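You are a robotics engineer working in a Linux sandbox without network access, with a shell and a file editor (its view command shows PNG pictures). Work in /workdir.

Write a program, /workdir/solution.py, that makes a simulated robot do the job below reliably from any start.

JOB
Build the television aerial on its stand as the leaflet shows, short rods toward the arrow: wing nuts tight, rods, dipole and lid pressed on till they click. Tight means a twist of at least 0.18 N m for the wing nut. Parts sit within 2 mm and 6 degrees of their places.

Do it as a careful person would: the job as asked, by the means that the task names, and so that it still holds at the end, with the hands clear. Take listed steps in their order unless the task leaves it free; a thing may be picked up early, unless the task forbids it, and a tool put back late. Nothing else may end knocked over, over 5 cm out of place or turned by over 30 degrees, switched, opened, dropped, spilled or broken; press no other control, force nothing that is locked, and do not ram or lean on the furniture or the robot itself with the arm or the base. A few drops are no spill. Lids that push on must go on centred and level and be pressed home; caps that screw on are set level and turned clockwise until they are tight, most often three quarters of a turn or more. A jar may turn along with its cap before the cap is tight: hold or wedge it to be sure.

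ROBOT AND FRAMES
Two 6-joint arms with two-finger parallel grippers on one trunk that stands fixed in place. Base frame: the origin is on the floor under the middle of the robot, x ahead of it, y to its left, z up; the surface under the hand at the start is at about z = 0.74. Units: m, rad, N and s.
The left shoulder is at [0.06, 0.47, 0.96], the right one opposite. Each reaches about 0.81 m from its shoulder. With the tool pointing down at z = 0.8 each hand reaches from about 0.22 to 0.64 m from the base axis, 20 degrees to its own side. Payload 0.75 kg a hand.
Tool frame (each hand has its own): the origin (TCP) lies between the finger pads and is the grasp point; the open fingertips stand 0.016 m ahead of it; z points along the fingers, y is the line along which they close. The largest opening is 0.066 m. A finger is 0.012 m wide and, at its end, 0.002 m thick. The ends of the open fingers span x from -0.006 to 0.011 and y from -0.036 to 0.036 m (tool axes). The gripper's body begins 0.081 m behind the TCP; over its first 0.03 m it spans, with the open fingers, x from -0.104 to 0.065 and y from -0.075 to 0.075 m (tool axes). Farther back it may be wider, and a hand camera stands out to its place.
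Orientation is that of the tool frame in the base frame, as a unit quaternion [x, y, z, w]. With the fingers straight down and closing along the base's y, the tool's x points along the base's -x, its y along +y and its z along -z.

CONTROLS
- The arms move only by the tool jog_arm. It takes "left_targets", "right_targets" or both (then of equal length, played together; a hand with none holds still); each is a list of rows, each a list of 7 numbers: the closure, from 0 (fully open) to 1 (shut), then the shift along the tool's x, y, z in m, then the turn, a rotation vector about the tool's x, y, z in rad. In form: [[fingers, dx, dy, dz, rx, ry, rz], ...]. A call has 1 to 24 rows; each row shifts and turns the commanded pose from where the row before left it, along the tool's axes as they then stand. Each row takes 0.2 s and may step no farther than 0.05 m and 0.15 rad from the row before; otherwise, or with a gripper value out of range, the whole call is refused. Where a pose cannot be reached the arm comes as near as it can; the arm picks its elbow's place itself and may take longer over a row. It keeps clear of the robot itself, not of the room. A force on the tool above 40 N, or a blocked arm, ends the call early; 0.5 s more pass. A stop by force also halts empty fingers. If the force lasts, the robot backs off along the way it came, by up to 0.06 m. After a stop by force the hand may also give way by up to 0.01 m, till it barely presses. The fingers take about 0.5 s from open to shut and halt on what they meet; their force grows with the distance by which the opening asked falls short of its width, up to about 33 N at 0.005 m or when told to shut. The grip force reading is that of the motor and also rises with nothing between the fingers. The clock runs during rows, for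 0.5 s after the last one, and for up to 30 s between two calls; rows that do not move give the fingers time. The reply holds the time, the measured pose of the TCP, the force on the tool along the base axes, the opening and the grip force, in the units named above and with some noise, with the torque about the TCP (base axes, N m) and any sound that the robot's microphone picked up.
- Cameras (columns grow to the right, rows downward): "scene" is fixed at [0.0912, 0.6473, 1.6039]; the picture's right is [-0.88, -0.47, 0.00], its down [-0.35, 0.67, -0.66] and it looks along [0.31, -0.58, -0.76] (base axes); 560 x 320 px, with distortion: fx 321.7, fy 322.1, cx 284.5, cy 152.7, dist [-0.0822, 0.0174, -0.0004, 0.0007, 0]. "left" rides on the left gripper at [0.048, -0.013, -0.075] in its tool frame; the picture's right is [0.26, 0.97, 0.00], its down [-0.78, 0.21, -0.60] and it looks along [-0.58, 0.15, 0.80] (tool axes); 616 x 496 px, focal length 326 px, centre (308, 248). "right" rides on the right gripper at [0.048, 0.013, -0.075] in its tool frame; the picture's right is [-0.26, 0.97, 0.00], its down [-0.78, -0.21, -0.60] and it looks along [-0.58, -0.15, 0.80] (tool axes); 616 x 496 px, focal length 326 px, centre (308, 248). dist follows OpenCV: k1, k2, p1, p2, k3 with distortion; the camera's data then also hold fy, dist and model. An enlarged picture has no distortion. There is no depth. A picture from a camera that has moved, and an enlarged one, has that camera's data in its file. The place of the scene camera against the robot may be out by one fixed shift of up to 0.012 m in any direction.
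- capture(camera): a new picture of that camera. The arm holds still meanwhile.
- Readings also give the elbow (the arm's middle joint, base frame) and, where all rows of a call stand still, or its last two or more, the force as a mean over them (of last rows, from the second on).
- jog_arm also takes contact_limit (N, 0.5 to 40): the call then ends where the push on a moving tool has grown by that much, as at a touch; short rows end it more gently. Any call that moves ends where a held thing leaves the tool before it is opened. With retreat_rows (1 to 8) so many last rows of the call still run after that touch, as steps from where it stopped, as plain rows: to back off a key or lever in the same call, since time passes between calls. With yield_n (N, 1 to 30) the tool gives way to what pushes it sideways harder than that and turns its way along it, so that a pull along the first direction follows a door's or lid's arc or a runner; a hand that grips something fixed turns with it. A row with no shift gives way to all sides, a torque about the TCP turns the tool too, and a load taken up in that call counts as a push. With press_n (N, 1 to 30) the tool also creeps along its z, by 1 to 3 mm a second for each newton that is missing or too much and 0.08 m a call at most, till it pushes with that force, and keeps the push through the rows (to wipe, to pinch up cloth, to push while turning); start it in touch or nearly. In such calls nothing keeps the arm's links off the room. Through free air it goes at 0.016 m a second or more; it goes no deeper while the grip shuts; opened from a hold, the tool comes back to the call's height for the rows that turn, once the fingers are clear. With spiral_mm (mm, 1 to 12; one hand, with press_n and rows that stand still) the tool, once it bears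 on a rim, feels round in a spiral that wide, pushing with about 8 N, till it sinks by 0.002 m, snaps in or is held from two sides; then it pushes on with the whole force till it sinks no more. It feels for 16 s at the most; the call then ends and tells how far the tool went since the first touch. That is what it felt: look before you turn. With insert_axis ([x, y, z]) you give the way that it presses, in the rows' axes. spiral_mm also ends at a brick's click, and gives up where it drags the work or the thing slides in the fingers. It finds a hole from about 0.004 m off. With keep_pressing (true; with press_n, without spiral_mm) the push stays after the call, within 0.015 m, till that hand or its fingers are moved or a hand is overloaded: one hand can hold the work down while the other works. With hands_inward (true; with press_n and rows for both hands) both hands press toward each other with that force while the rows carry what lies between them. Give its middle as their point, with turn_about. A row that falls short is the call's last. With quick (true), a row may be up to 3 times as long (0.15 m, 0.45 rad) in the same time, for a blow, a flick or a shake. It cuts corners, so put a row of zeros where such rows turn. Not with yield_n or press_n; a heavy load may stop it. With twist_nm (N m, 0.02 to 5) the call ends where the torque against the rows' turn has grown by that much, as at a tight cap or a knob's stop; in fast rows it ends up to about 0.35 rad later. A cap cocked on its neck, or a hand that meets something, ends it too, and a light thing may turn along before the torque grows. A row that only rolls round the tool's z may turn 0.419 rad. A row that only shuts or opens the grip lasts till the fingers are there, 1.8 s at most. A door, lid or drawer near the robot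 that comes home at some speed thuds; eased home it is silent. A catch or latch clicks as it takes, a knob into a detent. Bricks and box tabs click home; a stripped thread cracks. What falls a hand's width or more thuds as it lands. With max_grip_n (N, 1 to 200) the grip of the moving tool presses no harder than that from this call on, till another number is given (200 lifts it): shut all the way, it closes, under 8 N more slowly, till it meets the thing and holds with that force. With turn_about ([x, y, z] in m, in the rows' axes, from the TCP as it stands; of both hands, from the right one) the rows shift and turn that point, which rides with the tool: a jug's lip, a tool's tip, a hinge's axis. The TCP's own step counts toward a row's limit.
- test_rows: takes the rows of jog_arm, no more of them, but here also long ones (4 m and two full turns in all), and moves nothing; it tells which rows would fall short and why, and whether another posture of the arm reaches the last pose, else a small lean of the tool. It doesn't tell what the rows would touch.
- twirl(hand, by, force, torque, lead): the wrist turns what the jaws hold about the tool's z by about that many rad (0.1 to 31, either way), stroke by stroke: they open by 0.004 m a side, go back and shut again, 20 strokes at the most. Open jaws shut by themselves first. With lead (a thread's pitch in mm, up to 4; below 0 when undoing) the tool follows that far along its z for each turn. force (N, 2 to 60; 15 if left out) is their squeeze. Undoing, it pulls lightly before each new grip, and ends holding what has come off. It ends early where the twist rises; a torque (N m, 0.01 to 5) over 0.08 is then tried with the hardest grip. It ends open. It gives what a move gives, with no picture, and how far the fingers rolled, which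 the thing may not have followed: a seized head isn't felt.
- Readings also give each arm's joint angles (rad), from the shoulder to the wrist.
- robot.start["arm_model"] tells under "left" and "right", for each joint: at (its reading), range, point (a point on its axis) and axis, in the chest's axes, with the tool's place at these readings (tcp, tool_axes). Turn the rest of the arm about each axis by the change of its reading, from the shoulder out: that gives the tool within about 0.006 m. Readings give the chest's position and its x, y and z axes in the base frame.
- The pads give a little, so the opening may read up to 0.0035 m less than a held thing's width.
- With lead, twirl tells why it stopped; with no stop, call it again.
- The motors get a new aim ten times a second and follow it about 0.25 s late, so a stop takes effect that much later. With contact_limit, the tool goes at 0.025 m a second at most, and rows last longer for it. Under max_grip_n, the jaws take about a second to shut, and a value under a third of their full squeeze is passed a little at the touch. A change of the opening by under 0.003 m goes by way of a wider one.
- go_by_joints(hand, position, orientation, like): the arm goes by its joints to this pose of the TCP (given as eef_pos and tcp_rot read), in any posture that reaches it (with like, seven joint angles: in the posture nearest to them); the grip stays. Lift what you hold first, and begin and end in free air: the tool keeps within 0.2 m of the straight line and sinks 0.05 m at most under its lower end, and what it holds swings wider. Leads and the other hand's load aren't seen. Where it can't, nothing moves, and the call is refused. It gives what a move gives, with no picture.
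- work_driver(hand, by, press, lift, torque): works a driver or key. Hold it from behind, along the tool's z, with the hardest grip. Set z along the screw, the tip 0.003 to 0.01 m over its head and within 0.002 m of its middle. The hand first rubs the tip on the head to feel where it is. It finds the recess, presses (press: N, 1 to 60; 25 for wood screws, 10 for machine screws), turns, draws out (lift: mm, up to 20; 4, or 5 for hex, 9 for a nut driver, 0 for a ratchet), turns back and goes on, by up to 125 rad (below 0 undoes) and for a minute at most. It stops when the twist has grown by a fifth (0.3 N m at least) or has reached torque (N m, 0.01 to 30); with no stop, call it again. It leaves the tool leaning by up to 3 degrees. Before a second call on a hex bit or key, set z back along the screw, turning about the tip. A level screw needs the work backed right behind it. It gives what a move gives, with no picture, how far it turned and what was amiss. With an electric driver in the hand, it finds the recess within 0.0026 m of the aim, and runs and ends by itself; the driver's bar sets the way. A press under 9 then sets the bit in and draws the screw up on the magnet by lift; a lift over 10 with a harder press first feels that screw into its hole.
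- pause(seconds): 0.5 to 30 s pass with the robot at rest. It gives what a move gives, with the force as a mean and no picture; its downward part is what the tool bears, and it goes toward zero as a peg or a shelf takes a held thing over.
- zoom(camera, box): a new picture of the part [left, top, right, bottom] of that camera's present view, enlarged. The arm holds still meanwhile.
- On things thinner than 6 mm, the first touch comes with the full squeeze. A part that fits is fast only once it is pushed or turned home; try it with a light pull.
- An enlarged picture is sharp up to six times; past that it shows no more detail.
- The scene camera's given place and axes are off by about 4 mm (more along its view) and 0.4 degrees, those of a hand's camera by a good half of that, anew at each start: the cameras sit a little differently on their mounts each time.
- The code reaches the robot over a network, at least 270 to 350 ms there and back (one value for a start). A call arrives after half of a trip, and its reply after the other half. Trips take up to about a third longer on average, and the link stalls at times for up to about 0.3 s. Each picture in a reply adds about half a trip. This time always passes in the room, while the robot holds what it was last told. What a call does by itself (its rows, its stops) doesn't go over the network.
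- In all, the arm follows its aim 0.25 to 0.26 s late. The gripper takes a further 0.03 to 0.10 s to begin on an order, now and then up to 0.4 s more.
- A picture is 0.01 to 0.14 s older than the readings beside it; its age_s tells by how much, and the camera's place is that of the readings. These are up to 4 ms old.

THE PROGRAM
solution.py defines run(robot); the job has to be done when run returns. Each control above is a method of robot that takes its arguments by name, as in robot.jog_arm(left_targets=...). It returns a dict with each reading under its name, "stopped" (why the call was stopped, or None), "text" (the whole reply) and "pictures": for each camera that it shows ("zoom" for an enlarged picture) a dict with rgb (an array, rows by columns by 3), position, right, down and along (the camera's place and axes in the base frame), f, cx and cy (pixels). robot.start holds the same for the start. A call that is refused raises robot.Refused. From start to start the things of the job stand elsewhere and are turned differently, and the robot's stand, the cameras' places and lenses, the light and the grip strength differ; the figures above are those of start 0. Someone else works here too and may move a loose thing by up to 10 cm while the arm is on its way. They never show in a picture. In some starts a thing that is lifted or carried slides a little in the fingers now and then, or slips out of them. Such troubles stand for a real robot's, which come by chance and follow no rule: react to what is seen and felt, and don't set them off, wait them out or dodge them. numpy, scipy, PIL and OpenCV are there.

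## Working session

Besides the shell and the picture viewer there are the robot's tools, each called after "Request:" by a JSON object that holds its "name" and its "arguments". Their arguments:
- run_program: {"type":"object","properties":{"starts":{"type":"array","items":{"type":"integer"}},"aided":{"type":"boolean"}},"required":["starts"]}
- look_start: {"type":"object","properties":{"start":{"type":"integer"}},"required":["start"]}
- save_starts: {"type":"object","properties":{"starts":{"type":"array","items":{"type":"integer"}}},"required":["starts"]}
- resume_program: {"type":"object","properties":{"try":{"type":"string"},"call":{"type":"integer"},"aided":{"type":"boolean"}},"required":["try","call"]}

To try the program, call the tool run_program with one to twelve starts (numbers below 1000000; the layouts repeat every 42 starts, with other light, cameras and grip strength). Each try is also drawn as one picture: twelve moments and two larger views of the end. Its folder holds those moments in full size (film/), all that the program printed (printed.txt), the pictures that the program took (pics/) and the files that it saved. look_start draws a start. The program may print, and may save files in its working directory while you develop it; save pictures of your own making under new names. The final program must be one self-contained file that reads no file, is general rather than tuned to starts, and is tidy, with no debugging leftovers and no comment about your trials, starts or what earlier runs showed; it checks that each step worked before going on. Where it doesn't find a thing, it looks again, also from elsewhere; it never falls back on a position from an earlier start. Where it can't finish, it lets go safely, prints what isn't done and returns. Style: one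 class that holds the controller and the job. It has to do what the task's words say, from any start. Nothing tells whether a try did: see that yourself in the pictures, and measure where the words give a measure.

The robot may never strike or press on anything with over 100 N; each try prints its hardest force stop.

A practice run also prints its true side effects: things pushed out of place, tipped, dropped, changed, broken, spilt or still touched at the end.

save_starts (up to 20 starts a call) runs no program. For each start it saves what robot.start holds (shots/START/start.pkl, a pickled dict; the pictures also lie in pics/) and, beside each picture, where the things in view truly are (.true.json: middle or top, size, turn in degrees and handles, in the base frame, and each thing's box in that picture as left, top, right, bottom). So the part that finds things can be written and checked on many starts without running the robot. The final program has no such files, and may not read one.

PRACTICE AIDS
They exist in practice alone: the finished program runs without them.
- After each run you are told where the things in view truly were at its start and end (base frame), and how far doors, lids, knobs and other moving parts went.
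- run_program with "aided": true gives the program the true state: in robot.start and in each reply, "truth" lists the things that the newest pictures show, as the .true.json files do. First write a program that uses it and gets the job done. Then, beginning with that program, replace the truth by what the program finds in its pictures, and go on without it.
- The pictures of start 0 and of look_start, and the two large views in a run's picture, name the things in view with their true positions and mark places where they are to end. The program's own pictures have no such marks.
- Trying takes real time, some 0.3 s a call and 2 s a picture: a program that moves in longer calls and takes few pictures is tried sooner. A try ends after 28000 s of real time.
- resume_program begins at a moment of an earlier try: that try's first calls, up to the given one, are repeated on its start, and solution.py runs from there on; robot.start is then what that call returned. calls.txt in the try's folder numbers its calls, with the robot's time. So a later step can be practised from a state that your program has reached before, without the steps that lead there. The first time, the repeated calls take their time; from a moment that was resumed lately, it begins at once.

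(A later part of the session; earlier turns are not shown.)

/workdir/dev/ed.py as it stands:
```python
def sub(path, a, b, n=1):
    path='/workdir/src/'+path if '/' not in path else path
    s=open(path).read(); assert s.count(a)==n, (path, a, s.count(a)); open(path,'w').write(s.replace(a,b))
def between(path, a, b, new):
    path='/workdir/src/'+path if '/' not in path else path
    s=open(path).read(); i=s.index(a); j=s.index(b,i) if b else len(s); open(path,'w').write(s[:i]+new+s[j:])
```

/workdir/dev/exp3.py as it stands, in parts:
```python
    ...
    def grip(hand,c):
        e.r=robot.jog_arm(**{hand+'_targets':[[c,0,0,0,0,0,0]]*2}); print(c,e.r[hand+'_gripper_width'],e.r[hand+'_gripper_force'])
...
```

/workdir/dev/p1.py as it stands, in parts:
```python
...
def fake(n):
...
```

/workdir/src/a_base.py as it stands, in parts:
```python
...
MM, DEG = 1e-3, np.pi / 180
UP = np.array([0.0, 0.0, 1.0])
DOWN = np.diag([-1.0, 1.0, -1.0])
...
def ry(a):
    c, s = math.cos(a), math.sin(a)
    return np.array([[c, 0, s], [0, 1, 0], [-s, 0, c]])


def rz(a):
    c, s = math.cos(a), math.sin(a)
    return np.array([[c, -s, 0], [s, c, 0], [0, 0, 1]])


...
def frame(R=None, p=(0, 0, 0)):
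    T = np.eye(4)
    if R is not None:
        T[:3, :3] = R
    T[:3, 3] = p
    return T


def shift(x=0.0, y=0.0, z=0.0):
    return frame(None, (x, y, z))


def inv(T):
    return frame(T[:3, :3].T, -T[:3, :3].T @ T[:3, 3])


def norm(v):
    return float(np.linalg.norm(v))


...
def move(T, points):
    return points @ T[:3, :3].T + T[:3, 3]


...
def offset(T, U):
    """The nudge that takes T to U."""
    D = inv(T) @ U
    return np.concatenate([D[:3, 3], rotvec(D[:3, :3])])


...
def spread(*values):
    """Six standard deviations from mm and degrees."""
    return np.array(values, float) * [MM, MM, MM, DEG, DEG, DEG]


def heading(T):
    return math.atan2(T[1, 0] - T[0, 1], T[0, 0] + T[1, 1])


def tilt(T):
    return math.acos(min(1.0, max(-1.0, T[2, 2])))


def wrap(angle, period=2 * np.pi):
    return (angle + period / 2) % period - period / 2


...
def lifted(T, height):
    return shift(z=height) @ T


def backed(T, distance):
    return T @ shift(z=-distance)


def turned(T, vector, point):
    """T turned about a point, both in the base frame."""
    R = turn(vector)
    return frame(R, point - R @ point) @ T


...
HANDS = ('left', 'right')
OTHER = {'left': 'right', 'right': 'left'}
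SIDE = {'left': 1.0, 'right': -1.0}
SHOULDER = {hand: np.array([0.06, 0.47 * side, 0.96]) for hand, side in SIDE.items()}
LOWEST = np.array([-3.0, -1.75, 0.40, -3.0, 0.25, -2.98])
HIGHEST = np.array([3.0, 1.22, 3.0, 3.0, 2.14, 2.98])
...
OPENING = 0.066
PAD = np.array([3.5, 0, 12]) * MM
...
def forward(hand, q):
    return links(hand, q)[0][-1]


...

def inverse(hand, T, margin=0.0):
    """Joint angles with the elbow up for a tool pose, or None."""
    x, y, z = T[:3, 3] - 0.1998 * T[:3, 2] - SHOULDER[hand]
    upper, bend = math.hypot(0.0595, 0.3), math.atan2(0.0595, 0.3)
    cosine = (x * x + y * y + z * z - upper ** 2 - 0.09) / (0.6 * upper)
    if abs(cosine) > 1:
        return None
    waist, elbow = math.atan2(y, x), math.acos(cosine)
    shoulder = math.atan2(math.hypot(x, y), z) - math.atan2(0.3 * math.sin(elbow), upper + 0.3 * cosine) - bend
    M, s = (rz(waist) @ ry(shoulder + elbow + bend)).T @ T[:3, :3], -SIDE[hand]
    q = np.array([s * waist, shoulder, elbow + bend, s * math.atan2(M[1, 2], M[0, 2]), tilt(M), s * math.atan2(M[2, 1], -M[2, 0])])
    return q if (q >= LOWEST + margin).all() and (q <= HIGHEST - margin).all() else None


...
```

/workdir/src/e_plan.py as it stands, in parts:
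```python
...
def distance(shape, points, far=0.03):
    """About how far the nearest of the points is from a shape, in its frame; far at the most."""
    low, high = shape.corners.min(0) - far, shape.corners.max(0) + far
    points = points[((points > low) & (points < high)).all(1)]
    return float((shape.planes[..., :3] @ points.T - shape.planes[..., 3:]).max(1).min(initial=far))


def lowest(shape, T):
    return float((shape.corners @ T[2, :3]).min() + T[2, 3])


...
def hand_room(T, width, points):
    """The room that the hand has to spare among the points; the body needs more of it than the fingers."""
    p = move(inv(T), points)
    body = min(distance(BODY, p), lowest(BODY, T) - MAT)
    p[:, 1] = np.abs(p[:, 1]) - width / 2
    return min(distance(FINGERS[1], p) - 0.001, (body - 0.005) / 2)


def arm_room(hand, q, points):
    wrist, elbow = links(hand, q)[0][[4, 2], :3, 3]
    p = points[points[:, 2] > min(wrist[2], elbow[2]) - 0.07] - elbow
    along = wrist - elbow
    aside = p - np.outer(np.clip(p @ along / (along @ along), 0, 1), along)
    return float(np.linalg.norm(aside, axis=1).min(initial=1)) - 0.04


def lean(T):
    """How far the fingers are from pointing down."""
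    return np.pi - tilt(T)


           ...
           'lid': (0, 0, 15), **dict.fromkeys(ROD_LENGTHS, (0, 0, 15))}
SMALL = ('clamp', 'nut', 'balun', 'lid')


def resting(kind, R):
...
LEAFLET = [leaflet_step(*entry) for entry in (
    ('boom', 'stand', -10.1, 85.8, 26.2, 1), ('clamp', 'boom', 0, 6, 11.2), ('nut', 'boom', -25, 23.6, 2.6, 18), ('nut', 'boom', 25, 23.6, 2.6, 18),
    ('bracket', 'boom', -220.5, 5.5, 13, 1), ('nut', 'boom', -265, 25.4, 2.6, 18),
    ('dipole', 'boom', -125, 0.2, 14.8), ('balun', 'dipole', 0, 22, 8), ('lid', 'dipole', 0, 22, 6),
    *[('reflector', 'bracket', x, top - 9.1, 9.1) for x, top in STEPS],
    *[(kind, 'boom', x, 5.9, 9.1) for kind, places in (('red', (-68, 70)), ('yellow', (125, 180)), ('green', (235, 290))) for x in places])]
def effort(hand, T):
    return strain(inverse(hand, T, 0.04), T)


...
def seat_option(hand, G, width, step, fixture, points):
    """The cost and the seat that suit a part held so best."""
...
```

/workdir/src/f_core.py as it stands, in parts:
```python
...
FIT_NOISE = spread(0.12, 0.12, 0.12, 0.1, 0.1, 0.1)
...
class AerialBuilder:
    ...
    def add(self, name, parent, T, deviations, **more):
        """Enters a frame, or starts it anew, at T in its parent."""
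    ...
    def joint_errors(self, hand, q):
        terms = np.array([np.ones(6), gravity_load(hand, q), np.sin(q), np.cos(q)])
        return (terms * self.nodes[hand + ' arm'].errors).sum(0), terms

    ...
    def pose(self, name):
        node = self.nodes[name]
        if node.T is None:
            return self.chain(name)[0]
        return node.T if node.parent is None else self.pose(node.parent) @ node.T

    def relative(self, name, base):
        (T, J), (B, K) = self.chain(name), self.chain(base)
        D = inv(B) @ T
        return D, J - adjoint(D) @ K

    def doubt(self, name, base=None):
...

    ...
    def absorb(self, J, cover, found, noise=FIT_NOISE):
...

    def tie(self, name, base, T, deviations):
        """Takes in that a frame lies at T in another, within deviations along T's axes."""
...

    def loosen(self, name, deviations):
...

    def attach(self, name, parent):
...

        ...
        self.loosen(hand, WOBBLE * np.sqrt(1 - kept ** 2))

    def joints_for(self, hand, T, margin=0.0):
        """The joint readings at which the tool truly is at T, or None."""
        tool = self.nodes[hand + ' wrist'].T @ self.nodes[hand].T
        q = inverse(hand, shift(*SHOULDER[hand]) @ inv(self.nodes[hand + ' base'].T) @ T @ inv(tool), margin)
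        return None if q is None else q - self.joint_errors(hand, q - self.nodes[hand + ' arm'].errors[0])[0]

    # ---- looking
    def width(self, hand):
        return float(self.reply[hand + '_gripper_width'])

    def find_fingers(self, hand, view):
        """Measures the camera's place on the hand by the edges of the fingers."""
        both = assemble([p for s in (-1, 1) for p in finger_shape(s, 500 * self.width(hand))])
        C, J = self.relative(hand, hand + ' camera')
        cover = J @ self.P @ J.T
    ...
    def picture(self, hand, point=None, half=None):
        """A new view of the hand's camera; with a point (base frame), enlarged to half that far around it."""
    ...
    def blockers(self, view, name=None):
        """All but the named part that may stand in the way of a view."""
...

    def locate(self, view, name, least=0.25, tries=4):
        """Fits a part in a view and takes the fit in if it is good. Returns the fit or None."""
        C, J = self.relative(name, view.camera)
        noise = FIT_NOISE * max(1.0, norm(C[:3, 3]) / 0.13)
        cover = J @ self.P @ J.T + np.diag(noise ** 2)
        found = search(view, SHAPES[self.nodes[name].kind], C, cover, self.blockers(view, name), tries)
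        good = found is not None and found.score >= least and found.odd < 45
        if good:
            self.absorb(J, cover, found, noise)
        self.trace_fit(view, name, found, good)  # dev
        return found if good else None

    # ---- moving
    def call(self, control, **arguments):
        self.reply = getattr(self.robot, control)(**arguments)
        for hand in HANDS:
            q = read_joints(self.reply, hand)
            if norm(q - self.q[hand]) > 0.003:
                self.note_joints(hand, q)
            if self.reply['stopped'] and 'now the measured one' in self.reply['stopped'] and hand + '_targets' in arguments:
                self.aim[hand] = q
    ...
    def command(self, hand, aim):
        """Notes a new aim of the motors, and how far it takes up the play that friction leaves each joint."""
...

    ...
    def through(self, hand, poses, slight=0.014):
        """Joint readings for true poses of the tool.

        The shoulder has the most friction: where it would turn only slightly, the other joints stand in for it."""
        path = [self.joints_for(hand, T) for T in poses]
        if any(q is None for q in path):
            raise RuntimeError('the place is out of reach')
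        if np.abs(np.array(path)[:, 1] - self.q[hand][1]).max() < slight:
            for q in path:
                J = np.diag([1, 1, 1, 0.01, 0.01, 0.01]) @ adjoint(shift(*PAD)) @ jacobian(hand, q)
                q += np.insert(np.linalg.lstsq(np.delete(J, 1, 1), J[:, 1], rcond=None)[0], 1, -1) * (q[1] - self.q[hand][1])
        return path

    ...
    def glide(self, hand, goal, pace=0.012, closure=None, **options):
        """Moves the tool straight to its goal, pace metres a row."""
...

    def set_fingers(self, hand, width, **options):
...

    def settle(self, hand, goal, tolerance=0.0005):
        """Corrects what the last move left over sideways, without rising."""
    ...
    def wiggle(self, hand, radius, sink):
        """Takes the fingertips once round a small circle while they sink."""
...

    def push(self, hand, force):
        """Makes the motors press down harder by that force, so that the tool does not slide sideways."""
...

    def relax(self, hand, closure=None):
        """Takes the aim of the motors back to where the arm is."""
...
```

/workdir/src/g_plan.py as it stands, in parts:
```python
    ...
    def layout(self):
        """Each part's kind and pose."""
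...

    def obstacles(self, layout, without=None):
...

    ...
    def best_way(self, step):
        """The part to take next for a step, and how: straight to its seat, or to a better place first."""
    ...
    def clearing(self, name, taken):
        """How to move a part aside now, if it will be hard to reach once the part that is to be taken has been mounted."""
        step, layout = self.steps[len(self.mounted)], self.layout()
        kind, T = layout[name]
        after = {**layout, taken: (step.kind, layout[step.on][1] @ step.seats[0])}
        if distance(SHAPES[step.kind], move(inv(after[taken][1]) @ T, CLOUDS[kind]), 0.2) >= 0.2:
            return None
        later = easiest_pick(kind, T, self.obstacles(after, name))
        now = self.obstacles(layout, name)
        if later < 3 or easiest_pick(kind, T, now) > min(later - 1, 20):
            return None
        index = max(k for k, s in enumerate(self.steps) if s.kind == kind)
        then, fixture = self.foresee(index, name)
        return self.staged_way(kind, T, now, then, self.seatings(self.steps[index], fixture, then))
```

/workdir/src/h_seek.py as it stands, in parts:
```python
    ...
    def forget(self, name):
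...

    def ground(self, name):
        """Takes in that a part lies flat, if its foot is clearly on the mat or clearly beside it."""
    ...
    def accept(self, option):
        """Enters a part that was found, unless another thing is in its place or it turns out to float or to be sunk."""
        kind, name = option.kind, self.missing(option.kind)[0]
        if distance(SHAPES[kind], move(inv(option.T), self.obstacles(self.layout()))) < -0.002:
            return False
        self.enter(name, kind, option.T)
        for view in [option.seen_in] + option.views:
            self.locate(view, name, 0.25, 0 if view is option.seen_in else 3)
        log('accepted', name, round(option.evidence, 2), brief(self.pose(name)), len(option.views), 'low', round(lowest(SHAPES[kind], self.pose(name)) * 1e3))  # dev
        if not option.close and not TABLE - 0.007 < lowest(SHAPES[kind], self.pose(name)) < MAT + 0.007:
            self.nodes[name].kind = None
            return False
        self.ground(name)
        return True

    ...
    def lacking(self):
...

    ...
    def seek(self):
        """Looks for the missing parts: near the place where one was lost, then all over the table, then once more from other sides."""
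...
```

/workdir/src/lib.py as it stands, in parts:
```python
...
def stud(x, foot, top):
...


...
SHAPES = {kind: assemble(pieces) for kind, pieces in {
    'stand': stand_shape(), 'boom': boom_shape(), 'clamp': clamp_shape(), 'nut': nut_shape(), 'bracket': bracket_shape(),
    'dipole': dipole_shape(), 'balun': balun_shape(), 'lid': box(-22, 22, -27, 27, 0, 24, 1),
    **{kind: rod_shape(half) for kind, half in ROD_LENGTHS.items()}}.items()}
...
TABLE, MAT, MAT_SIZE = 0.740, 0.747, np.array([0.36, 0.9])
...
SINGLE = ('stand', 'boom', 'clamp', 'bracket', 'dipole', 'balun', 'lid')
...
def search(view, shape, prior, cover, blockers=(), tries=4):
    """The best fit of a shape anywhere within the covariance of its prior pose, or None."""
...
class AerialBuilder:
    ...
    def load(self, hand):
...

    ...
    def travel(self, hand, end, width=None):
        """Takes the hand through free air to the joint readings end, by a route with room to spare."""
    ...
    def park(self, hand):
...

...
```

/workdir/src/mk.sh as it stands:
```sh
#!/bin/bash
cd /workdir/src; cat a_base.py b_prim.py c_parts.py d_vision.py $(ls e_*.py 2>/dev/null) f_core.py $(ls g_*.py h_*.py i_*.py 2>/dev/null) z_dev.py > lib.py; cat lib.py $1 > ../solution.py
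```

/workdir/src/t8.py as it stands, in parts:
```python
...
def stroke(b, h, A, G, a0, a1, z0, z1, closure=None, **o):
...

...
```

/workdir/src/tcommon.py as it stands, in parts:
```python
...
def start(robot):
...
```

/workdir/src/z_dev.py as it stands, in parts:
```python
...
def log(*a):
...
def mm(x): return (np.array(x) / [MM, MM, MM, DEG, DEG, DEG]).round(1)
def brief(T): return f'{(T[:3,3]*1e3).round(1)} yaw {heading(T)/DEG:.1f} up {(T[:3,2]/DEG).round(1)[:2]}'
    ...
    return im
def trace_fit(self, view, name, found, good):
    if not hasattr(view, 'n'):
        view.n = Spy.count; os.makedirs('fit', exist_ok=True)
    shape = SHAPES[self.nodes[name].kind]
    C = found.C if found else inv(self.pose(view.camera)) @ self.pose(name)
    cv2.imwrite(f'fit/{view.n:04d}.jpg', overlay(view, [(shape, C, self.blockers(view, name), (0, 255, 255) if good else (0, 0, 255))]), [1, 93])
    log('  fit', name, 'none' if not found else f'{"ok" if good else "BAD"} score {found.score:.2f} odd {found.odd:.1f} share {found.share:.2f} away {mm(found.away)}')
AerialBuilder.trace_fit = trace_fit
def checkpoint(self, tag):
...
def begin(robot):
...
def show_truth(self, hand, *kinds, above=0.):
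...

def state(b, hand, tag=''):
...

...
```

View /workdir/tmp/a.png

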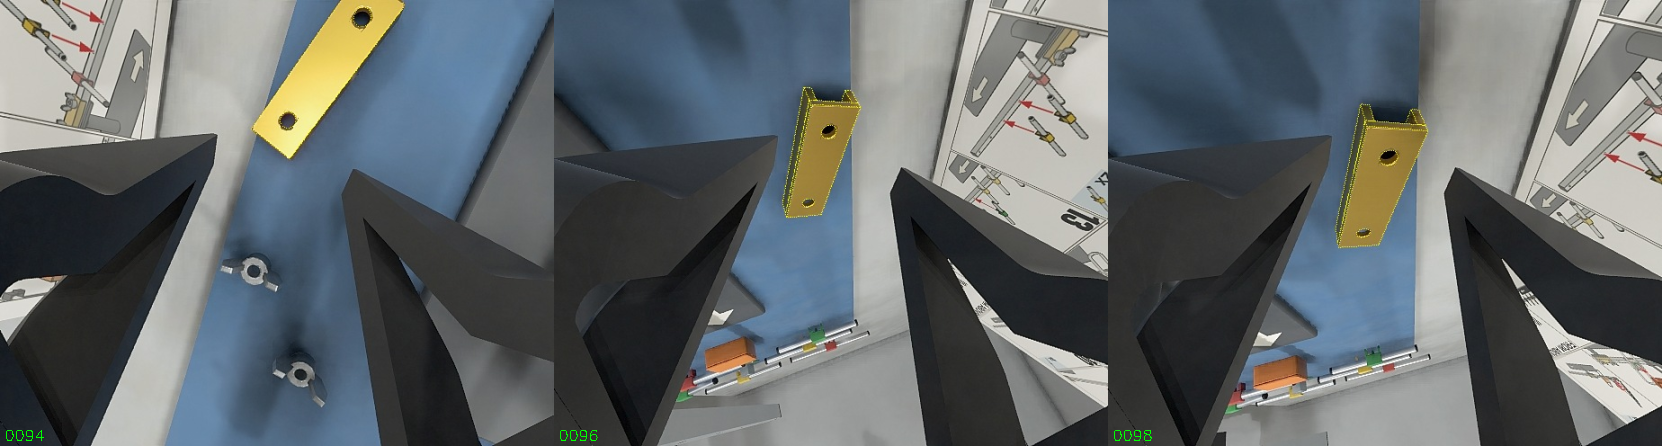

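```bash
cd /workdir; python - <<'E'
import pickle
s=pickle.load(open('shots/2/start.pkl','rb'))
m=s['arm_model']['left']
print(m['range'])
E
cat dev/ed.py; cat dev/p1.py | head -40; sed -n 1,200p runs/027_start6/log.txt | grep -A22 LAYOUT
```

```text
[[-3.05433, 3.05433], [-1.81514, 1.22173], [0.0, 0.0], [0.03491, 3.10669], [-3.05433, 3.05433], [-1.8326, 2.19911], [-3.05433, 3.05433]]
def sub(path, a, b, n=1):
    path='/workdir/src/'+path if '/' not in path else path
    s=open(path).read(); assert s.count(a)==n, (path, a, s.count(a)); open(path,'w').write(s.replace(a,b))
def between(path, a, b, new):
    path='/workdir/src/'+path if '/' not in path else path
    s=open(path).read(); i=s.index(a); j=s.index(b,i) if b else len(s); open(path,'w').write(s[:i]+new+s[j:])
import sys
exec(open('/workdir/dev/layouts.py').read().split("if __name__")[0])
def fake(n):
    b=AerialBuilder.__new__(AerialBuilder); b.nodes={}; b.P=np.zeros((0,0)); from_truth(b,things(n)); b.mounted=[]; b.steps=list(LEAFLET)
    S=b.pose('stand'); b.add('mat',None,shift(S[0,3]-0.035,S[1,3],MAT),spread(1,1,1,1,1,1)); return b
for n in map(int,sys.argv[1:]):
    b=fake(n); t0=time.process_time(); out=[]
    for step in LEAFLET:
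        t1=time.process_time(); b.transfers=0
        if not [k for k,v in b.nodes.items() if v.kind==step.kind and k not in b.mounted]:
            k=step.kind if step.kind in SINGLE else f'{step.kind} x{len(b.mounted)}'
        else:
            for tries in range(4):
                k,w=b.best_way(step)
                if not w:
                    out.append(f'{step.kind} NONE'); k=[k for k,v in b.nodes.items() if v.kind==step.kind and k not in b.mounted][0]; break
                if w.stage is None:
                    moved=False
                    for o in list(b.nodes):
                        if o not in b.mounted and o not in ('stand',k):
                            c=b.clearing(o,k)
                            if c: b.nodes[o].T=c.stage.lands; out.append(f'PRE {o} {c.hand[0]}{c.skew if any(c.skew) else ""} {c.cost:.0f}'); moved=True
                    out.append(f'{step.kind[:4]} {w.hand[0]} {w.cost:.1f}'); break
                b.nodes[k].T=w.stage.lands; b.transfers+=1; out.append(f'({w.hand[0]}{w.skew if any(w.skew) else ""} {w.cost:.0f})')
        if time.process_time()-t1>8: out[-1]+=f'[{time.process_time()-t1:.0f}s]'
        b.add(k,None,b.pose(step.on)@step.seats[0],spread(1,1,1,1,1,1),kind=step.kind); b.mounted.append(k)
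    print(n,f'{time.process_time()-t0:.0f}s',' '.join(out),flush=True)
[39] LAYOUT [] 
    lid [ 545.8 -144.4  747.1] yaw -50.7 up [-0.4  0.4] 
    dipole [397.9 -70.6 746.7] yaw -0.4 up [-0.1  0.4] 
    stand [505.2  73.5 747.9] yaw -90.7 up [-0.3 -0. ] 
    red 1 [ 589.8 -424.1  741.1] yaw -97.3 up [-0.2 -0.8] 
    yellow 1 [ 560.4 -301.4  746.7] yaw -91.0 up [0.9 0.1] 
    yellow 2 [ 410.7 -416.3  740.6] yaw -90.7 up [0.1 0.3] 
    clamp [628.3 101.8 747. ] yaw 69.9 up [-0.1 -0.6] 
    green 1 [ 582.4 -258.6  746.9] yaw 88.1 up [-0.9  0.3] 
    green 2 [ 339.  -325.8  746.4] yaw -71.6 up [0.1 0.3] 
    balun [ 440.  -347.7  747.3] yaw -63.4 up [-0.2  0.1] 
    reflector 1 [493.9 445.7 742.7] yaw -90.7 up [-0.1 -1.3] 
    reflector 2 [493.7 402.4 746. ] yaw -90.7 up [0.1 0.1] 
    bracket [402.4 290.9 747.9] yaw -90.7 up [-0.1 -0.4] 
    boom [330.2  85.9 747.6] yaw -90.7 up [-0.2 -0. ] 
    nut 1 [590.9 245.8 747.2] yaw 165.4 up [-0.1 -0. ] 
    nut 2 [631.2 200.1 747.2] yaw -0.3 up [ 0.2 -0. ] 
    nut 3 [740.3 302.5 740.7] yaw 7.8 up [0.6 0.8] 
    red 2 [ 380.1 -251.9  746.5] yaw -90.8 up [0.8 0.5] 
    reflector 3 [564.7 481.2 745.9] yaw 89.5 up [ 1.5 -0.1]
[39] CHECKPOINT survey t 137.8 cpu 86
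[39] WAY boom left 0.9 direct (0, 0)
[39] CLEARING lid
```

```bash
cd /workdir; python - <<'E'
exec(open('/workdir/dev/ed.py').read())
between('f_core.py','    def joints_for(','    # ---- looking','''    def joints_for(self, hand, T, margin=0.0):
        """The joint readings at which the tool truly is at T, or None."""
        tool = self.nodes[hand + ' wrist'].T @ self.nodes[hand].T
        q = inverse(hand, shift(*SHOULDER[hand]) @ inv(self.nodes[hand + ' base'].T) @ T @ inv(tool), -0.12)
        if q is not None:
            q = q - self.joint_errors(hand, q - self.nodes[hand + ' arm'].errors[0])[0]
        return q if q is not None and within_range(q, margin) else None

''')
sub('a_base.py','''    return q if (q >= LOWEST + margin).all() and (q <= HIGHEST - margin).all() else None
''','''    return q if within_range(q, margin) else None
''')
sub('a_base.py','''def inverse(hand, T, margin=0.0):''','''def within_range(q, margin):
    return (q >= LOWEST + margin).all() and (q <= HIGHEST - margin).all()


def inverse(hand, T, margin=0.0):''')
sub('f_core.py','path = [self.joints_for(hand, T) for T in poses]','path = [self.joints_for(hand, T, -0.04) for T in poses]')
between('f_core.py','    def locate(','    # ---- moving','''    def match(self, view, name, slack=np.zeros(6), tries=4):
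        """The best fit of a part in a view, given what is known of its place and some more slack; or None."""
        C, J = self.relative(name, view.camera)
        noise = FIT_NOISE * max(1.0, norm(C[:3, 3]) / 0.13)
        cover = J @ self.P @ J.T + np.diag(noise ** 2 + slack ** 2)
        found = search(view, SHAPES[self.nodes[name].kind], C, cover, self.blockers(view, name), tries)
        self.trace_fit(view, name, found, found is not None and found.score >= 0.25 and found.odd < 45, slack.any())  # dev
        if found is None or found.score < 0.25 or found.odd > 45:
            return None
        found.J, found.cover, found.noise = J, cover, noise
        return found

    def locate(self, view, name, slack=None, tries=4):
        """Takes in the fit of a part in a view. With slack, a clearly better fit farther away wins. Returns the fit or None."""
        found = self.match(view, name, tries=tries)
        if slack is not None:
            other = self.match(view, name, slack, 8)
            if other and (not found or other.score > 1.12 * found.score):
                self.loosen(name, slack)
                found = other
        if found:
            self.absorb(found.J, found.cover, found, found.noise)
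        return found

''')
sub('h_seek.py','self.locate(view, name, 0.25, 0 if view is option.seen_in else 3)','self.locate(view, name, tries=0 if view is option.seen_in else 3)')
sub('z_dev.py','def trace_fit(self, view, name, found, good):','def trace_fit(self, view, name, found, good, wide=False):')
sub('z_dev.py',"(0, 255, 255) if good else (0, 0, 255))","((255, 0, 255) if wide else (0, 255, 255)) if good else (0, 0, 255))")
sub('z_dev.py',"log('  fit', name,","log('  wide' if wide else '  fit', name,")
sub('g_plan.py',"index = max(k for k, s in enumerate(self.steps) if s.kind == kind)","index = max(k for k, s in enumerate(self.steps) if s.kind == kind)")
open('/workdir/src/e_plan.py','a').write('''

def turning_way(hand, seat, points):
    """The best posture for spinning a nut down to its seat by rolling the wrist: the joints at the middle of a stroke."""
    near, best = points[np.abs(points - seat).max(1) < 0.25], None
    rolls = np.arange(-11, 12) * STROKE / 15
    for slant, bearing in [(0, 0)] + list(itertools.product(np.arange(5, 31, 5) * DEG, np.arange(12) * 30 * DEG)):
        R = rz(bearing) @ ry(slant) @ DOWN
        for higher in (0, 0.003):
            tips = max(0.002 + 0.023 * math.sin(slant), 0.004) + higher
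            T = frame(R, seat + (tips + 0.003) * UP - 0.0127 * R[:, 2])
            q = inverse(hand, T, -0.2)
            if q is None:
                continue
            q[5] = 0
            T = forward(hand, q)
            cost = 2 * effort(hand, T) + higher / 0.01
            if cost >= (best.cost if best else np.inf) or inverse(hand, backed(T, 0.04), 0.02) is None or arm_room(hand, q, points) < 0.005:
                continue
            rooms = np.array([hand_room(T @ frame(rz(roll)), CLEAR, near) for roll in rolls])
            for k in range(len(rolls) - 15):
                total, middle = cost + 3 * max(1 - rooms[k:k + 16].min() / 0.003, 0) ** 2, (rolls[k] + rolls[k + 15]) / 2
                if total + 0.1 * abs(middle) < (best.cost if best else np.inf):
                    best = Rec(cost=total + 0.1 * abs(middle), hand=hand, T=T @ frame(rz(middle)), room=rooms[k:k + 16].min())
    return best
''')
sub('e_plan.py',"SMALL = ('clamp', 'nut', 'balun', 'lid')\n","SMALL = ('clamp', 'nut', 'balun', 'lid')\nSTROKE, DRIVE, CLEAR, THREAD = np.pi + 0.65, 0.018, 0.039, 0.0056\n")
sub('e_plan.py',"('nut', 'boom', -25, 23.6, 2.6, 18), ('nut', 'boom', 25, 23.6, 2.6, 18)","('nut', 'boom', -25, 23.6, 2.6, 18), ('nut', 'boom', 25, 23.6, 2.6, 18)")
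E
cat > src/i_job.py <<'E'

    # ---- taking and setting down
    def look(self, hand, names, **slacks):
        """Takes a picture and fits the named parts in it. Returns those that were found."""
        view = self.picture(hand)
        return [name for name in names if self.locate(view, name, slacks.get(name))]

    def neighbours(self, point, reach, without=()):
        """The parts within reach of a point, the nearest first."""
        gaps = {name: distance(SHAPES[kind], move(inv(T), point[None]), reach) for name, (kind, T) in self.layout().items() if name not in without}
        return sorted((name for name in gaps if gaps[name] < reach), key=gaps.get)

    def widest(self, T, least, points):
        """The widest opening of the fingers that leaves them room at T."""
        return next((width for width in (OPENING, 0.05, 0.036) if width > least and hand_room(T, width, points) > 0.006), least)

    def holds(self, hand):
        return self.width(hand) > 0.004

    def take(self, name, way):
        """Picks a part up. False if it has to be planned anew."""
        hand, planned = way.hand, self.pose(name)
        self.park(OTHER[hand])
        goal = lambda back=0.0: backed(self.pose(name) @ way.G, back)
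        self.travel(hand, self.joints_for(hand, goal(0.048)), self.widest(goal(0.048), way.opening, self.obstacles(self.layout())))
        self.loosen(name, spread(1, 1, 0.5, 1, 1, 2))
        others = self.neighbours(planned[:3, 3], 0.07, [name])[:3]
        if name not in self.look(hand, [name] + others, **{name: spread(8, 8, 4, 8, 8, 8)}):
            self.forget(name)
            return False
        self.ground(name)
        change = offset(planned, self.pose(name))
        log('take', name, hand, 'change', mm(change), 'opening', round(way.opening, 3), 'lean', round(lean(goal()) / DEG))  # dev
        if (norm(change[3:]) > 7 * DEG or self.joints_for(hand, goal(), -0.02) is None
                or hand_room(goal(), way.opening, self.obstacles(self.layout(), name)) < -0.0005):
            return False
        self.glide(hand, goal(0.018), closure=1 - way.opening / OPENING)
        self.loosen(name, spread(0.5, 0.5, 0.2, 0.5, 0.5, 1))
        if not self.look(hand, [name], **{name: spread(4, 4, 2, 4, 4, 4)}):
            raise RuntimeError(f'the {name} is not to be seen from close by')
        self.glide(hand, goal(0.008))
        self.settle(hand, goal(0.008), 0.0015)
        self.glide(hand, goal())
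        log('   grasp error', mm(offset(goal(), self.pose(hand))))  # dev
        self.set_fingers(hand, 0)
        state(self, hand, 'gripped')  # dev
        self.attach(name, hand)
        self.loosen(name, spread(1.5, 1.5, 1.5, 3, 3, 3))
        self.squeeze(hand, name, way)
        if not -0.005 < self.width(hand) - way.grip.width < 0.0025:
            self.let_go(hand, way.opening)
            self.forget(name)
            return False
        self.glide(hand, lifted(self.pose(hand), 0.008))
        self.grip[hand] = way.grip
        if not self.holds(hand):
            raise RuntimeError(f'the {name} slipped out')
        return True

    def squeeze(self, hand, name, way):
        """Takes in that the jaws have turned and centred the part."""
        node = self.nodes[name]
        line = node.T[:3, :3] @ way.grip.G[:3, 1]
        node.T = turned(node.T, np.cross(line, [0, 1, 0]), PAD)
        node.T[1, 3] -= move(node.T @ way.grip.G, PAD)[1]

    def let_go(self, hand, width, parent=None):
        """Opens the fingers that far and draws them back."""
        name = self.load(hand)
        self.relax(hand)
        self.attach(name, parent)
        self.loosen(name, spread(1, 1, 1.5, 2, 2, 2))
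        self.set_fingers(hand, min(width, OPENING))
        self.glide(hand, backed(self.pose(hand), 0.04))

    def hover(self, hand, name, goal, heights, others):
        """Brings a held part over its goal, looking on the way down, and from the side if it hides what lies below."""
        heights = [h for h in heights if self.joints_for(hand, goal(h), 0.02) is not None]
        if not heights:
            raise RuntimeError(f'the place for the {name} is out of reach')
        self.travel(hand, self.joints_for(hand, goal(heights[0])))
        self.loosen(name, spread(1, 1, 1, 2, 2, 2))
        found = self.look(hand, [name] + others, **{name: spread(6, 6, 6, 8, 8, 8)})
        for side in (0.025, -0.025) if others else ():
            aside = self.joints_for(hand, goal(heights[0]) @ shift(y=side), 0.02)
            log('   doubt', mm(self.doubt(name, others[0])))  # dev
            if (others[0] not in found or self.doubt(name, others[0])[:2].max() > 0.0008) and aside is not None:
                self.travel(hand, aside)
                found = self.look(hand, [name] + others, **{others[0]: spread(3, 3, 1, 0.2, 0.2, 0.5)})
                self.travel(hand, self.joints_for(hand, goal(heights[0])))
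        for height in heights[1:]:
            self.glide(hand, goal(height))
            if not self.holds(hand):
                raise RuntimeError(f'the {name} slipped out')
            found = self.look(hand, [name] + others, **{name: spread(3, 3, 3, 5, 5, 5)})
        return found

    def set_down(self, hand, stage):
        name = self.load(hand)
        kind = self.nodes[name].kind
        def goal(height):
            return lifted(stage.T, height + MAT - lowest(SHAPES[kind], stage.T)) @ inv(self.nodes[name].T)
        self.hover(hand, name, goal, (0.015,), [])
        self.glide(hand, goal(0.004))
        self.glide(hand, goal(-0.002), 0.003)
        self.let_go(hand, self.grip[hand].width + 0.008)
        self.transfers += 1
        if tilt(inv(stage.T) @ stage.lands) > 0.05 or tilt(stage.lands) > 0.1:
            self.forget(name)
        else:
            self.nodes[name].T = frame(rz(heading(self.pose(name))), (*self.pose(name)[:2, 3], stage.lands[2, 3]))

    # ---- screwing
    def roll(self, hand, angle, width, pace=0.4, **options):
        """Sets the fingers and then rolls the wrist clockwise; False if that was stopped."""
        self.closure[hand], count = 1 - width / OPENING, int(np.ceil(abs(angle) / pace + 1e-6))
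        self.command(hand, self.aim[hand] - [0, 0, 0, 0, 0, SIDE[hand] * angle])
        rows = [[self.closure[hand], 0, 0, 0, 0, 0, step] for step in [0] + [angle / count] * count]
        return not self.call('jog_arm', **{hand + '_targets': rows}, **options)['stopped']

    def twist(self, hand):
        """The torque with which the wrist turns clockwise."""
        return -float(self.pose(hand)[:3, 2] @ self.reply[hand + '_ft_torque'])

    def find_nut(self, hand, name, step, others):
        """Looks for a nut on its stud. Returns how far it is above its seat, or None."""
        view, seat, fits = self.picture(hand), lifted(step.seats[0], -THREAD), []
        for other in others:
            self.locate(view, other)
        for height, yaw in itertools.product((0.001, 0.0045), np.arange(6) * np.pi / 6):
            T = seat @ frame(rz(yaw), (0, 0, height))
            self.add(name, step.on, T, spread(0.5, 0.5, 2.5, 1, 1, 12))
            fits.append((self.match(view, name, tries=0), T))
        found, T = max(fits, key=lambda item: item[0].score if item[0] else 0)
        self.add(name, step.on, T, spread(0.5, 0.5, 2.5, 1, 1, 12))
        return offset(seat, self.nodes[name].T)[2] if self.locate(view, name, tries=0) is None and False else (
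            offset(seat, self.nodes[name].T)[2] if found else None)

    def spin(self, hand, name, middle, strokes):
        """Turns a nut by its wings, half a turn a stroke. True if it has become tight."""
        wings = heading(inv(middle) @ self.pose(name) @ frame(DOWN))
        start = wrap(wings + 0.325, np.pi) - 0.325
        at = lambda: offset(middle, self.pose(hand))[5]
        self.roll(hand, start - at(), CLEAR)
        for k in range(strokes):
            if k:
                self.roll(hand, -STROKE / 2 - at(), CLEAR)
            ok = self.roll(hand, STROKE / 2 - at(), DRIVE, twist_nm=0.3)
            state(self, hand, f'stroke {k} twist {self.twist(hand):.2f} off {mm(offset(middle, self.pose(hand)))}'); show_truth(self, hand, 'nut', above=0.8) if k % 3 == 0 else 0  # dev
            if not ok:
                for _ in range(8):
                    self.roll(hand, 0.08, DRIVE)
                    state(self, hand, f'tighten twist {self.twist(hand):.2f} off {mm(offset(middle, self.pose(hand)))}')  # dev
                    if self.twist(hand) > 0.4:
                        return True
                return False
        return False

    def screw(self, name, step):
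        """Screws a nut that sits on its stud down till it is tight. False if it has come off."""
        seat, tight = lambda: (self.pose(step.on) @ lifted(step.seats[0], -THREAD))[:3, 3], False
        others = self.fixture(step, seat())
        way = min(filter(None, (turning_way(hand, seat(), self.obstacles(self.layout(), name)) for hand in HANDS)), key=lambda way: way.cost)
        hand, planned = way.hand, seat()
        log('SCREW', name, hand, 'cost', round(way.cost, 1), 'room', round(way.room * 1e3, 1), 'lean', round(lean(way.T) / DEG))  # dev
        goal = lambda back=0.0: backed(shift(*(seat() - planned)) @ way.T, back)
        self.park(OTHER[hand])
        for _ in range(5):
            self.travel(hand, self.joints_for(hand, goal(0.035)), CLEAR)
            self.loosen('stand', spread(1, 1, 0.2, 0.05, 0.05, 0.3))
            height = self.find_nut(hand, name, step, others)
            log('NUT', name, height and round(height * 1e3, 1), tight); show_truth(self, hand, 'nut', above=0.8)  # dev
            if height is None:
                self.forget(name)
                return False
            if tight and height < 0.002:
                return True
            self.glide(hand, goal(0.012))
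            self.look(hand, others + [name])
            self.glide(hand, goal(0.004))
            self.settle(hand, goal(0.004), 0.001)
            self.glide(hand, goal())
            tight = self.spin(hand, name, goal(), 15)
            self.roll(hand, -0.3, DRIVE)
            self.set_fingers(hand, CLEAR)
            self.glide(hand, backed(self.pose(hand), 0.03))
        raise RuntimeError(f'the {name} does not get tight')

    # ---- mounting
    def fixture(self, step, point):
        """The parts by which the place of a step is told."""
        near = [name for name in self.neighbours(point, 0.05) if name in self.mounted or name == 'stand']
        return [step.on] + [name for name in near if name != step.on][:3]

    def mount(self, hand, step):
        """Puts the held part on its seat. True if it sits there."""
        name = self.load(hand)
        width, others = self.grip[hand].width, self.fixture(step, (self.pose(step.on) @ step.seats[0])[:3, 3])
        cost, seat = seat_option(hand, inv(self.nodes[name].T), width, step, self.pose(step.on), self.obstacles(self.layout(), name))
        log('mount', name, hand, 'cost', round(cost, 1), others)  # dev
        if cost == np.inf:
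            cost, seat = seat_option(hand, self.grip[hand].G, width, step, self.pose(step.on), self.obstacles(self.layout(), name))
        def goal(height):
            return lifted(self.pose(step.on) @ seat, height) @ inv(self.nodes[name].T)
        self.loosen('stand', spread(1, 1, 0.2, 0.05, 0.05, 0.3))
        self.hover(hand, name, goal, step.first + np.array([0.028, 0.014, 0.006]), others)
        self.settle(hand, goal(step.first + 0.003))
        log('   doubt', mm(self.doubt(name, step.on)))  # dev
        self.checkpoint('hover ' + name)  # dev
        where = lambda: mm(offset(self.pose(step.on) @ seat, self.pose(name)))  # dev
        self.glide(hand, goal(step.first - 0.002)); state(self, hand, f'touch {where()}')
        if step.kind == 'nut':
            self.wiggle(hand, 0.0015, 0.002); state(self, hand, f'wiggled {where()}')
        else:
            self.wiggle(hand, 0.001, 0.002); state(self, hand, f'wiggled {where()}')
            for z in np.arange(step.first - 0.008, -0.003, -0.005):
                self.glide(hand, goal(z)); state(self, hand, f'z {z*1e3:.0f} {where()}')
                if self.reply[hand + '_force'][2] > 12: break
            for k in range(1 if step.kind in ('boom', 'clamp', 'bracket') else 5):
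                self.push(hand, 5); state(self, hand, f'push {k} {where()}')
                if 'click' in self.reply['text'] or self.reply[hand + '_force'][2] > 26: break
        show_truth(self, hand, step.kind, above=0.8)
        self.let_go(hand, width + 0.008, step.on)
        if step.kind == 'nut':
            self.checkpoint('set ' + name)  # dev
            if not self.screw(name, step):
                return False
        else:
            self.set_fingers(hand, self.widest(self.pose(hand), width + 0.008, self.obstacles(self.layout())))
            self.look(hand, others + [name], **{name: spread(4, 4, 5, 6, 6, 6)})
            log('PLACED', name, where(), mm(self.doubt(name, step.on)))
            show_truth(self, hand, step.kind, above=0.8)
            self.tie(name, step.on, seat, spread(0.4, 0.4, 0.4, 0.7, 0.7, 0.7))
        self.mounted.append(name)
        return True

    def advance(self, step):
        """Takes the next action toward a step. True once its part is mounted."""
        if self.lacking():
            self.seek()
        name, way = self.best_way(step)
        if way is None:
            raise RuntimeError(f'no way to take a {step.kind}')
        log('WAY', name, way.hand, round(way.cost, 1), 'staged' if way.stage else 'direct', way.skew)  # dev
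        if way.stage is None:
            for other in self.layout():
                aside = other not in self.mounted + ['stand', name] and self.clearing(other, name)
                if aside:
                    name, way = other, aside
                    log('CLEARING', name)  # dev
                    break
        if not self.take(name, way):
            return False
        if way.stage:
            self.set_down(way.hand, way.stage)
            return False
        return self.mount(way.hand, step)
E
python - <<'E'
exec(open('/workdir/dev/ed.py').read())
between('i_job.py',"        return offset(seat, self.nodes[name].T)[2] if self.locate","    def spin(","""        return offset(seat, self.nodes[name].T)[2] if found and self.locate(view, name, tries=0) else None

""")
E
cat > src/t12.py <<'E'
def run(robot):
    b = begin(robot)
    try:
        if not b.layout():
            b.seek(); log('LAYOUT', b.lacking(), *[f'\n    {n} {brief(T)}' for n, (k, T) in b.layout().items()]); b.checkpoint('survey')
            S = b.pose('stand') @ LEAFLET[0].seats[0]
            b.steps[2:4] = sorted(b.steps[2:4], key=lambda s: abs((S @ s.seats[0])[1, 3]))
        while len(b.mounted) < len(b.steps):
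            b.transfers = 0
            for k in range(6):
                if b.advance(b.steps[len(b.mounted)]): break
            else: raise RuntimeError('gave up')
            b.checkpoint('done ' + b.mounted[-1])
    except Exception:
        log(traceback.format_exc()); print(traceback.format_exc()[-400:])
E
./src/mk.sh t12.py; cat > dev/p3.py <<'E'
import sys
exec(open('/workdir/dev/p1.py').read().split("for n in map")[0])
for n in map(int,sys.argv[1:]):
    b=fake(n); out=[]; t0=time.process_time()
    S = b.pose('stand') @ LEAFLET[0].seats[0]
    b.steps[2:4] = sorted(b.steps[2:4], key=lambda s: abs((S @ s.seats[0])[1, 3]))
    for i,step in enumerate(b.steps[:6]):
        k=step.kind if step.kind in SINGLE else f'nut x{i}'
        if step.kind=='nut':
            seat=(b.pose('boom')@lifted(step.seats[0],-THREAD))[:3,3]
            ws=[w for w in (turning_way(h,seat,b.obstacles(b.layout())) for h in HANDS) if w]
            w=min(ws,key=lambda w:w.cost,default=None)
            out.append('NONE' if not w else f'{seat[:2].round(2)} {w.hand[0]} c{w.cost:.1f} room {w.room*1e3:.1f} lean {lean(w.T)/DEG:.0f} q3 {inverse(w.hand,w.T)[2]:.2f} |')
        b.add(k,None,b.pose(step.on)@lifted(step.seats[0],-THREAD*(step.kind=='nut')),spread(1,1,1,1,1,1),kind=step.kind); b.mounted.append(k)
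    print(n,f'{time.process_time()-t0:.1f}s',*out,flush=True)
E
OMP_NUM_THREADS=1 OPENBLAS_NUM_THREADS=1 python dev/p3.py $(seq 0 19)
```

```text
0 2.7s [0.51 0.01] l c1.6 room 2.4 lean 30 q3 1.07 | [ 0.51 -0.04] r c0.9 room 2.7 lean 20 q3 1.00 | [0.51 0.25] l c0.2 room 2.8 lean 10 q3 1.48 |
1 2.5s [0.51 0.  ] r c1.8 room 2.4 lean 30 q3 1.00 | [0.51 0.05] l c0.8 room 2.7 lean 20 q3 1.02 | [0.51 0.29] l c0.2 room 3.4 lean 10 q3 1.56 |
2 2.2s [0.46 0.1 ] l c0.2 room 3.0 lean 10 q3 1.21 | [0.46 0.15] l c0.0 room 3.1 lean 0 q3 1.25 | [0.46 0.39] l c0.2 room 3.0 lean 10 q3 1.73 |
3 3.5s [0.46 0.  ] r c0.9 room 2.5 lean 20 q3 1.02 | [0.46 0.05] l c0.5 room 2.5 lean 15 q3 1.15 | [0.46 0.29] l c0.2 room 3.0 lean 10 q3 1.79 |
4 2.6s [0.51 0.05] l c1.1 room 4.5 lean 20 q3 1.02 | [0.51 0.1 ] l c0.4 room 3.8 lean 15 q3 1.05 | [0.51 0.34] l c0.2 room 3.4 lean 10 q3 1.63 |
5 2.9s [0.46 0.  ] r c0.9 room 2.5 lean 20 q3 1.02 | [0.46 0.05] l c0.5 room 2.5 lean 15 q3 1.15 | [0.46 0.29] l c0.2 room 3.0 lean 10 q3 1.79 |
6 2.3s [0.5  0.06] l c1.0 room 4.8 lean 20 q3 1.10 | [0.51 0.11] l c0.3 room 3.0 lean 10 q3 1.02 | [0.51 0.35] l c0.2 room 3.0 lean 10 q3 1.64 |
7 2.4s [0.51 0.06] l c1.0 room 4.8 lean 20 q3 1.10 | [0.51 0.11] l c0.4 room 3.0 lean 10 q3 1.01 | [0.51 0.35] l c0.2 room 3.0 lean 10 q3 1.44 |
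8 1.9s [0.51 0.05] l c1.1 room 4.5 lean 20 q3 1.02 | [0.51 0.1 ] l c0.4 room 3.8 lean 15 q3 1.05 | [0.51 0.34] l c0.2 room 3.4 lean 10 q3 1.63 |
9 2.2s [0.46 0.  ] r c0.9 room 2.5 lean 20 q3 1.02 | [0.46 0.05] l c0.5 room 2.5 lean 15 q3 1.15 | [0.46 0.29] l c0.2 room 3.0 lean 10 q3 1.79 |
10 1.9s [0.51 0.  ] r c1.8 room 2.4 lean 30 q3 1.00 | [0.51 0.05] l c0.8 room 2.7 lean 20 q3 1.02 | [0.51 0.29] l c0.2 room 3.4 lean 10 q3 1.56 |
11 1.8s [0.46 0.1 ] l c0.2 room 3.0 lean 10 q3 1.21 | [0.46 0.15] l c0.0 room 3.1 lean 0 q3 1.25 | [0.46 0.39] l c0.2 room 3.0 lean 10 q3 1.73 |
12 4.3s [ 0.44 -0.  ] r c0.7 room 2.8 lean 20 q3 1.06 | [0.44 0.05] l c0.3 room 2.6 lean 10 q3 1.04 | [ 0.45 -0.24] r c0.2 room 3.3 lean 10 q3 1.72 |
13 1.6s [0.45 0.11] l c0.0 room 3.1 lean 0 q3 1.11 | [0.45 0.16] l c0.0 room 3.1 lean 0 q3 1.32 | [0.45 0.4 ] l c0.2 room 3.5 lean 10 q3 1.77 |
14 2.4s [0.51 0.  ] l c1.8 room 2.4 lean 30 q3 1.00 | [ 0.51 -0.05] r c0.8 room 2.7 lean 20 q3 1.02 | [0.51 0.24] l c0.2 room 3.2 lean 10 q3 1.47 |
15 2.7s [0.49 0.02] l c1.0 room 3.1 lean 25 q3 1.10 | [ 0.48 -0.03] r c0.7 room 2.7 lean 20 q3 1.08 | [0.53 0.26] l c0.2 room 3.5 lean 10 q3 1.34 |
16 2.0s [ 0.51 -0.05] r c1.1 room 4.5 lean 20 q3 1.02 | [ 0.51 -0.1 ] r c0.5 room 3.8 lean 15 q3 1.05 | [0.51 0.19] l c0.2 room 3.0 lean 10 q3 1.34 |
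17 2.1s [0.46 0.1 ] l c0.2 room 3.0 lean 10 q3 1.21 | [0.46 0.15] l c0.0 room 3.1 lean 0 q3 1.25 | [0.46 0.39] l c0.2 room 3.0 lean 10 q3 1.73 |
18 1.7s [0.51 0.  ] r c1.8 room 2.4 lean 30 q3 1.00 | [0.51 0.05] l c0.8 room 2.7 lean 20 q3 1.02 | [0.51 0.29] l c0.2 room 3.4 lean 10 q3 1.56 |
19 2.6s [0.51 0.05] l c1.1 room 4.5 lean 20 q3 1.02 | [0.51 0.1 ] l c0.4 room 3.8 lean 15 q3 1.05 | [0.51 0.34] l c0.2 room 3.4 lean 10 q3 1.63 |
```

```bash
cd /workdir; python - <<'E'
exec(open('/workdir/dev/ed.py').read())
sub('e_plan.py',"cost = 2 * effort(hand, T) + higher / 0.01","cost = effort(hand, T) + (slant / 0.3) ** 2 + higher / 0.01")
E
./src/mk.sh t12.py; OMP_NUM_THREADS=1 OPENBLAS_NUM_THREADS=1 python dev/p3.py 0 1 2 3 4 10 12 15
```

```text
0 1.6s [0.51 0.01] l c3.0 room 2.7 lean 25 q3 0.93 | [ 0.51 -0.04] r c1.8 room 2.5 lean 15 q3 0.84 | [0.51 0.25] l c0.4 room 3.0 lean 5 q3 1.39 |
1 1.9s [0.51 0.  ] r c3.4 room 2.7 lean 25 q3 0.85 | [0.51 0.05] l c1.6 room 2.5 lean 15 q3 0.87 | [0.51 0.29] l c0.4 room 3.4 lean 10 q3 1.56 |
2 1.6s [0.46 0.1 ] l c0.1 room 3.1 lean 0 q3 1.01 | [0.46 0.15] l c0.0 room 3.1 lean 0 q3 1.25 | [0.46 0.39] l c0.4 room 3.0 lean 10 q3 1.73 |
3 2.5s [0.46 0.  ] r c1.8 room 2.3 lean 15 q3 0.85 | [0.46 0.05] l c0.7 room 2.2 lean 10 q3 1.02 | [0.46 0.29] l c0.4 room 3.0 lean 10 q3 1.79 |
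4 2.3s [0.51 0.05] l c1.9 room 4.8 lean 15 q3 0.86 | [0.51 0.1 ] l c0.7 room 3.0 lean 10 q3 0.93 | [0.51 0.34] l c0.4 room 2.4 lean 0 q3 1.50 |
10 1.9s [0.51 0.  ] r c3.4 room 2.7 lean 25 q3 0.85 | [0.51 0.05] l c1.6 room 2.5 lean 15 q3 0.87 | [0.51 0.29] l c0.4 room 3.4 lean 10 q3 1.56 |
12 2.3s [ 0.44 -0.  ] r c1.4 room 2.3 lean 15 q3 0.95 | [0.44 0.05] l c0.5 room 3.0 lean 10 q3 1.02 | [ 0.45 -0.24] r c0.3 room 2.3 lean 5 q3 1.61 |
15 2.3s [0.49 0.02] l c1.9 room 3.1 lean 20 q3 0.97 | [ 0.48 -0.03] r c1.3 room 2.5 lean 15 q3 0.93 | [0.53 0.26] l c0.4 room 3.5 lean 10 q3 1.34 |
```

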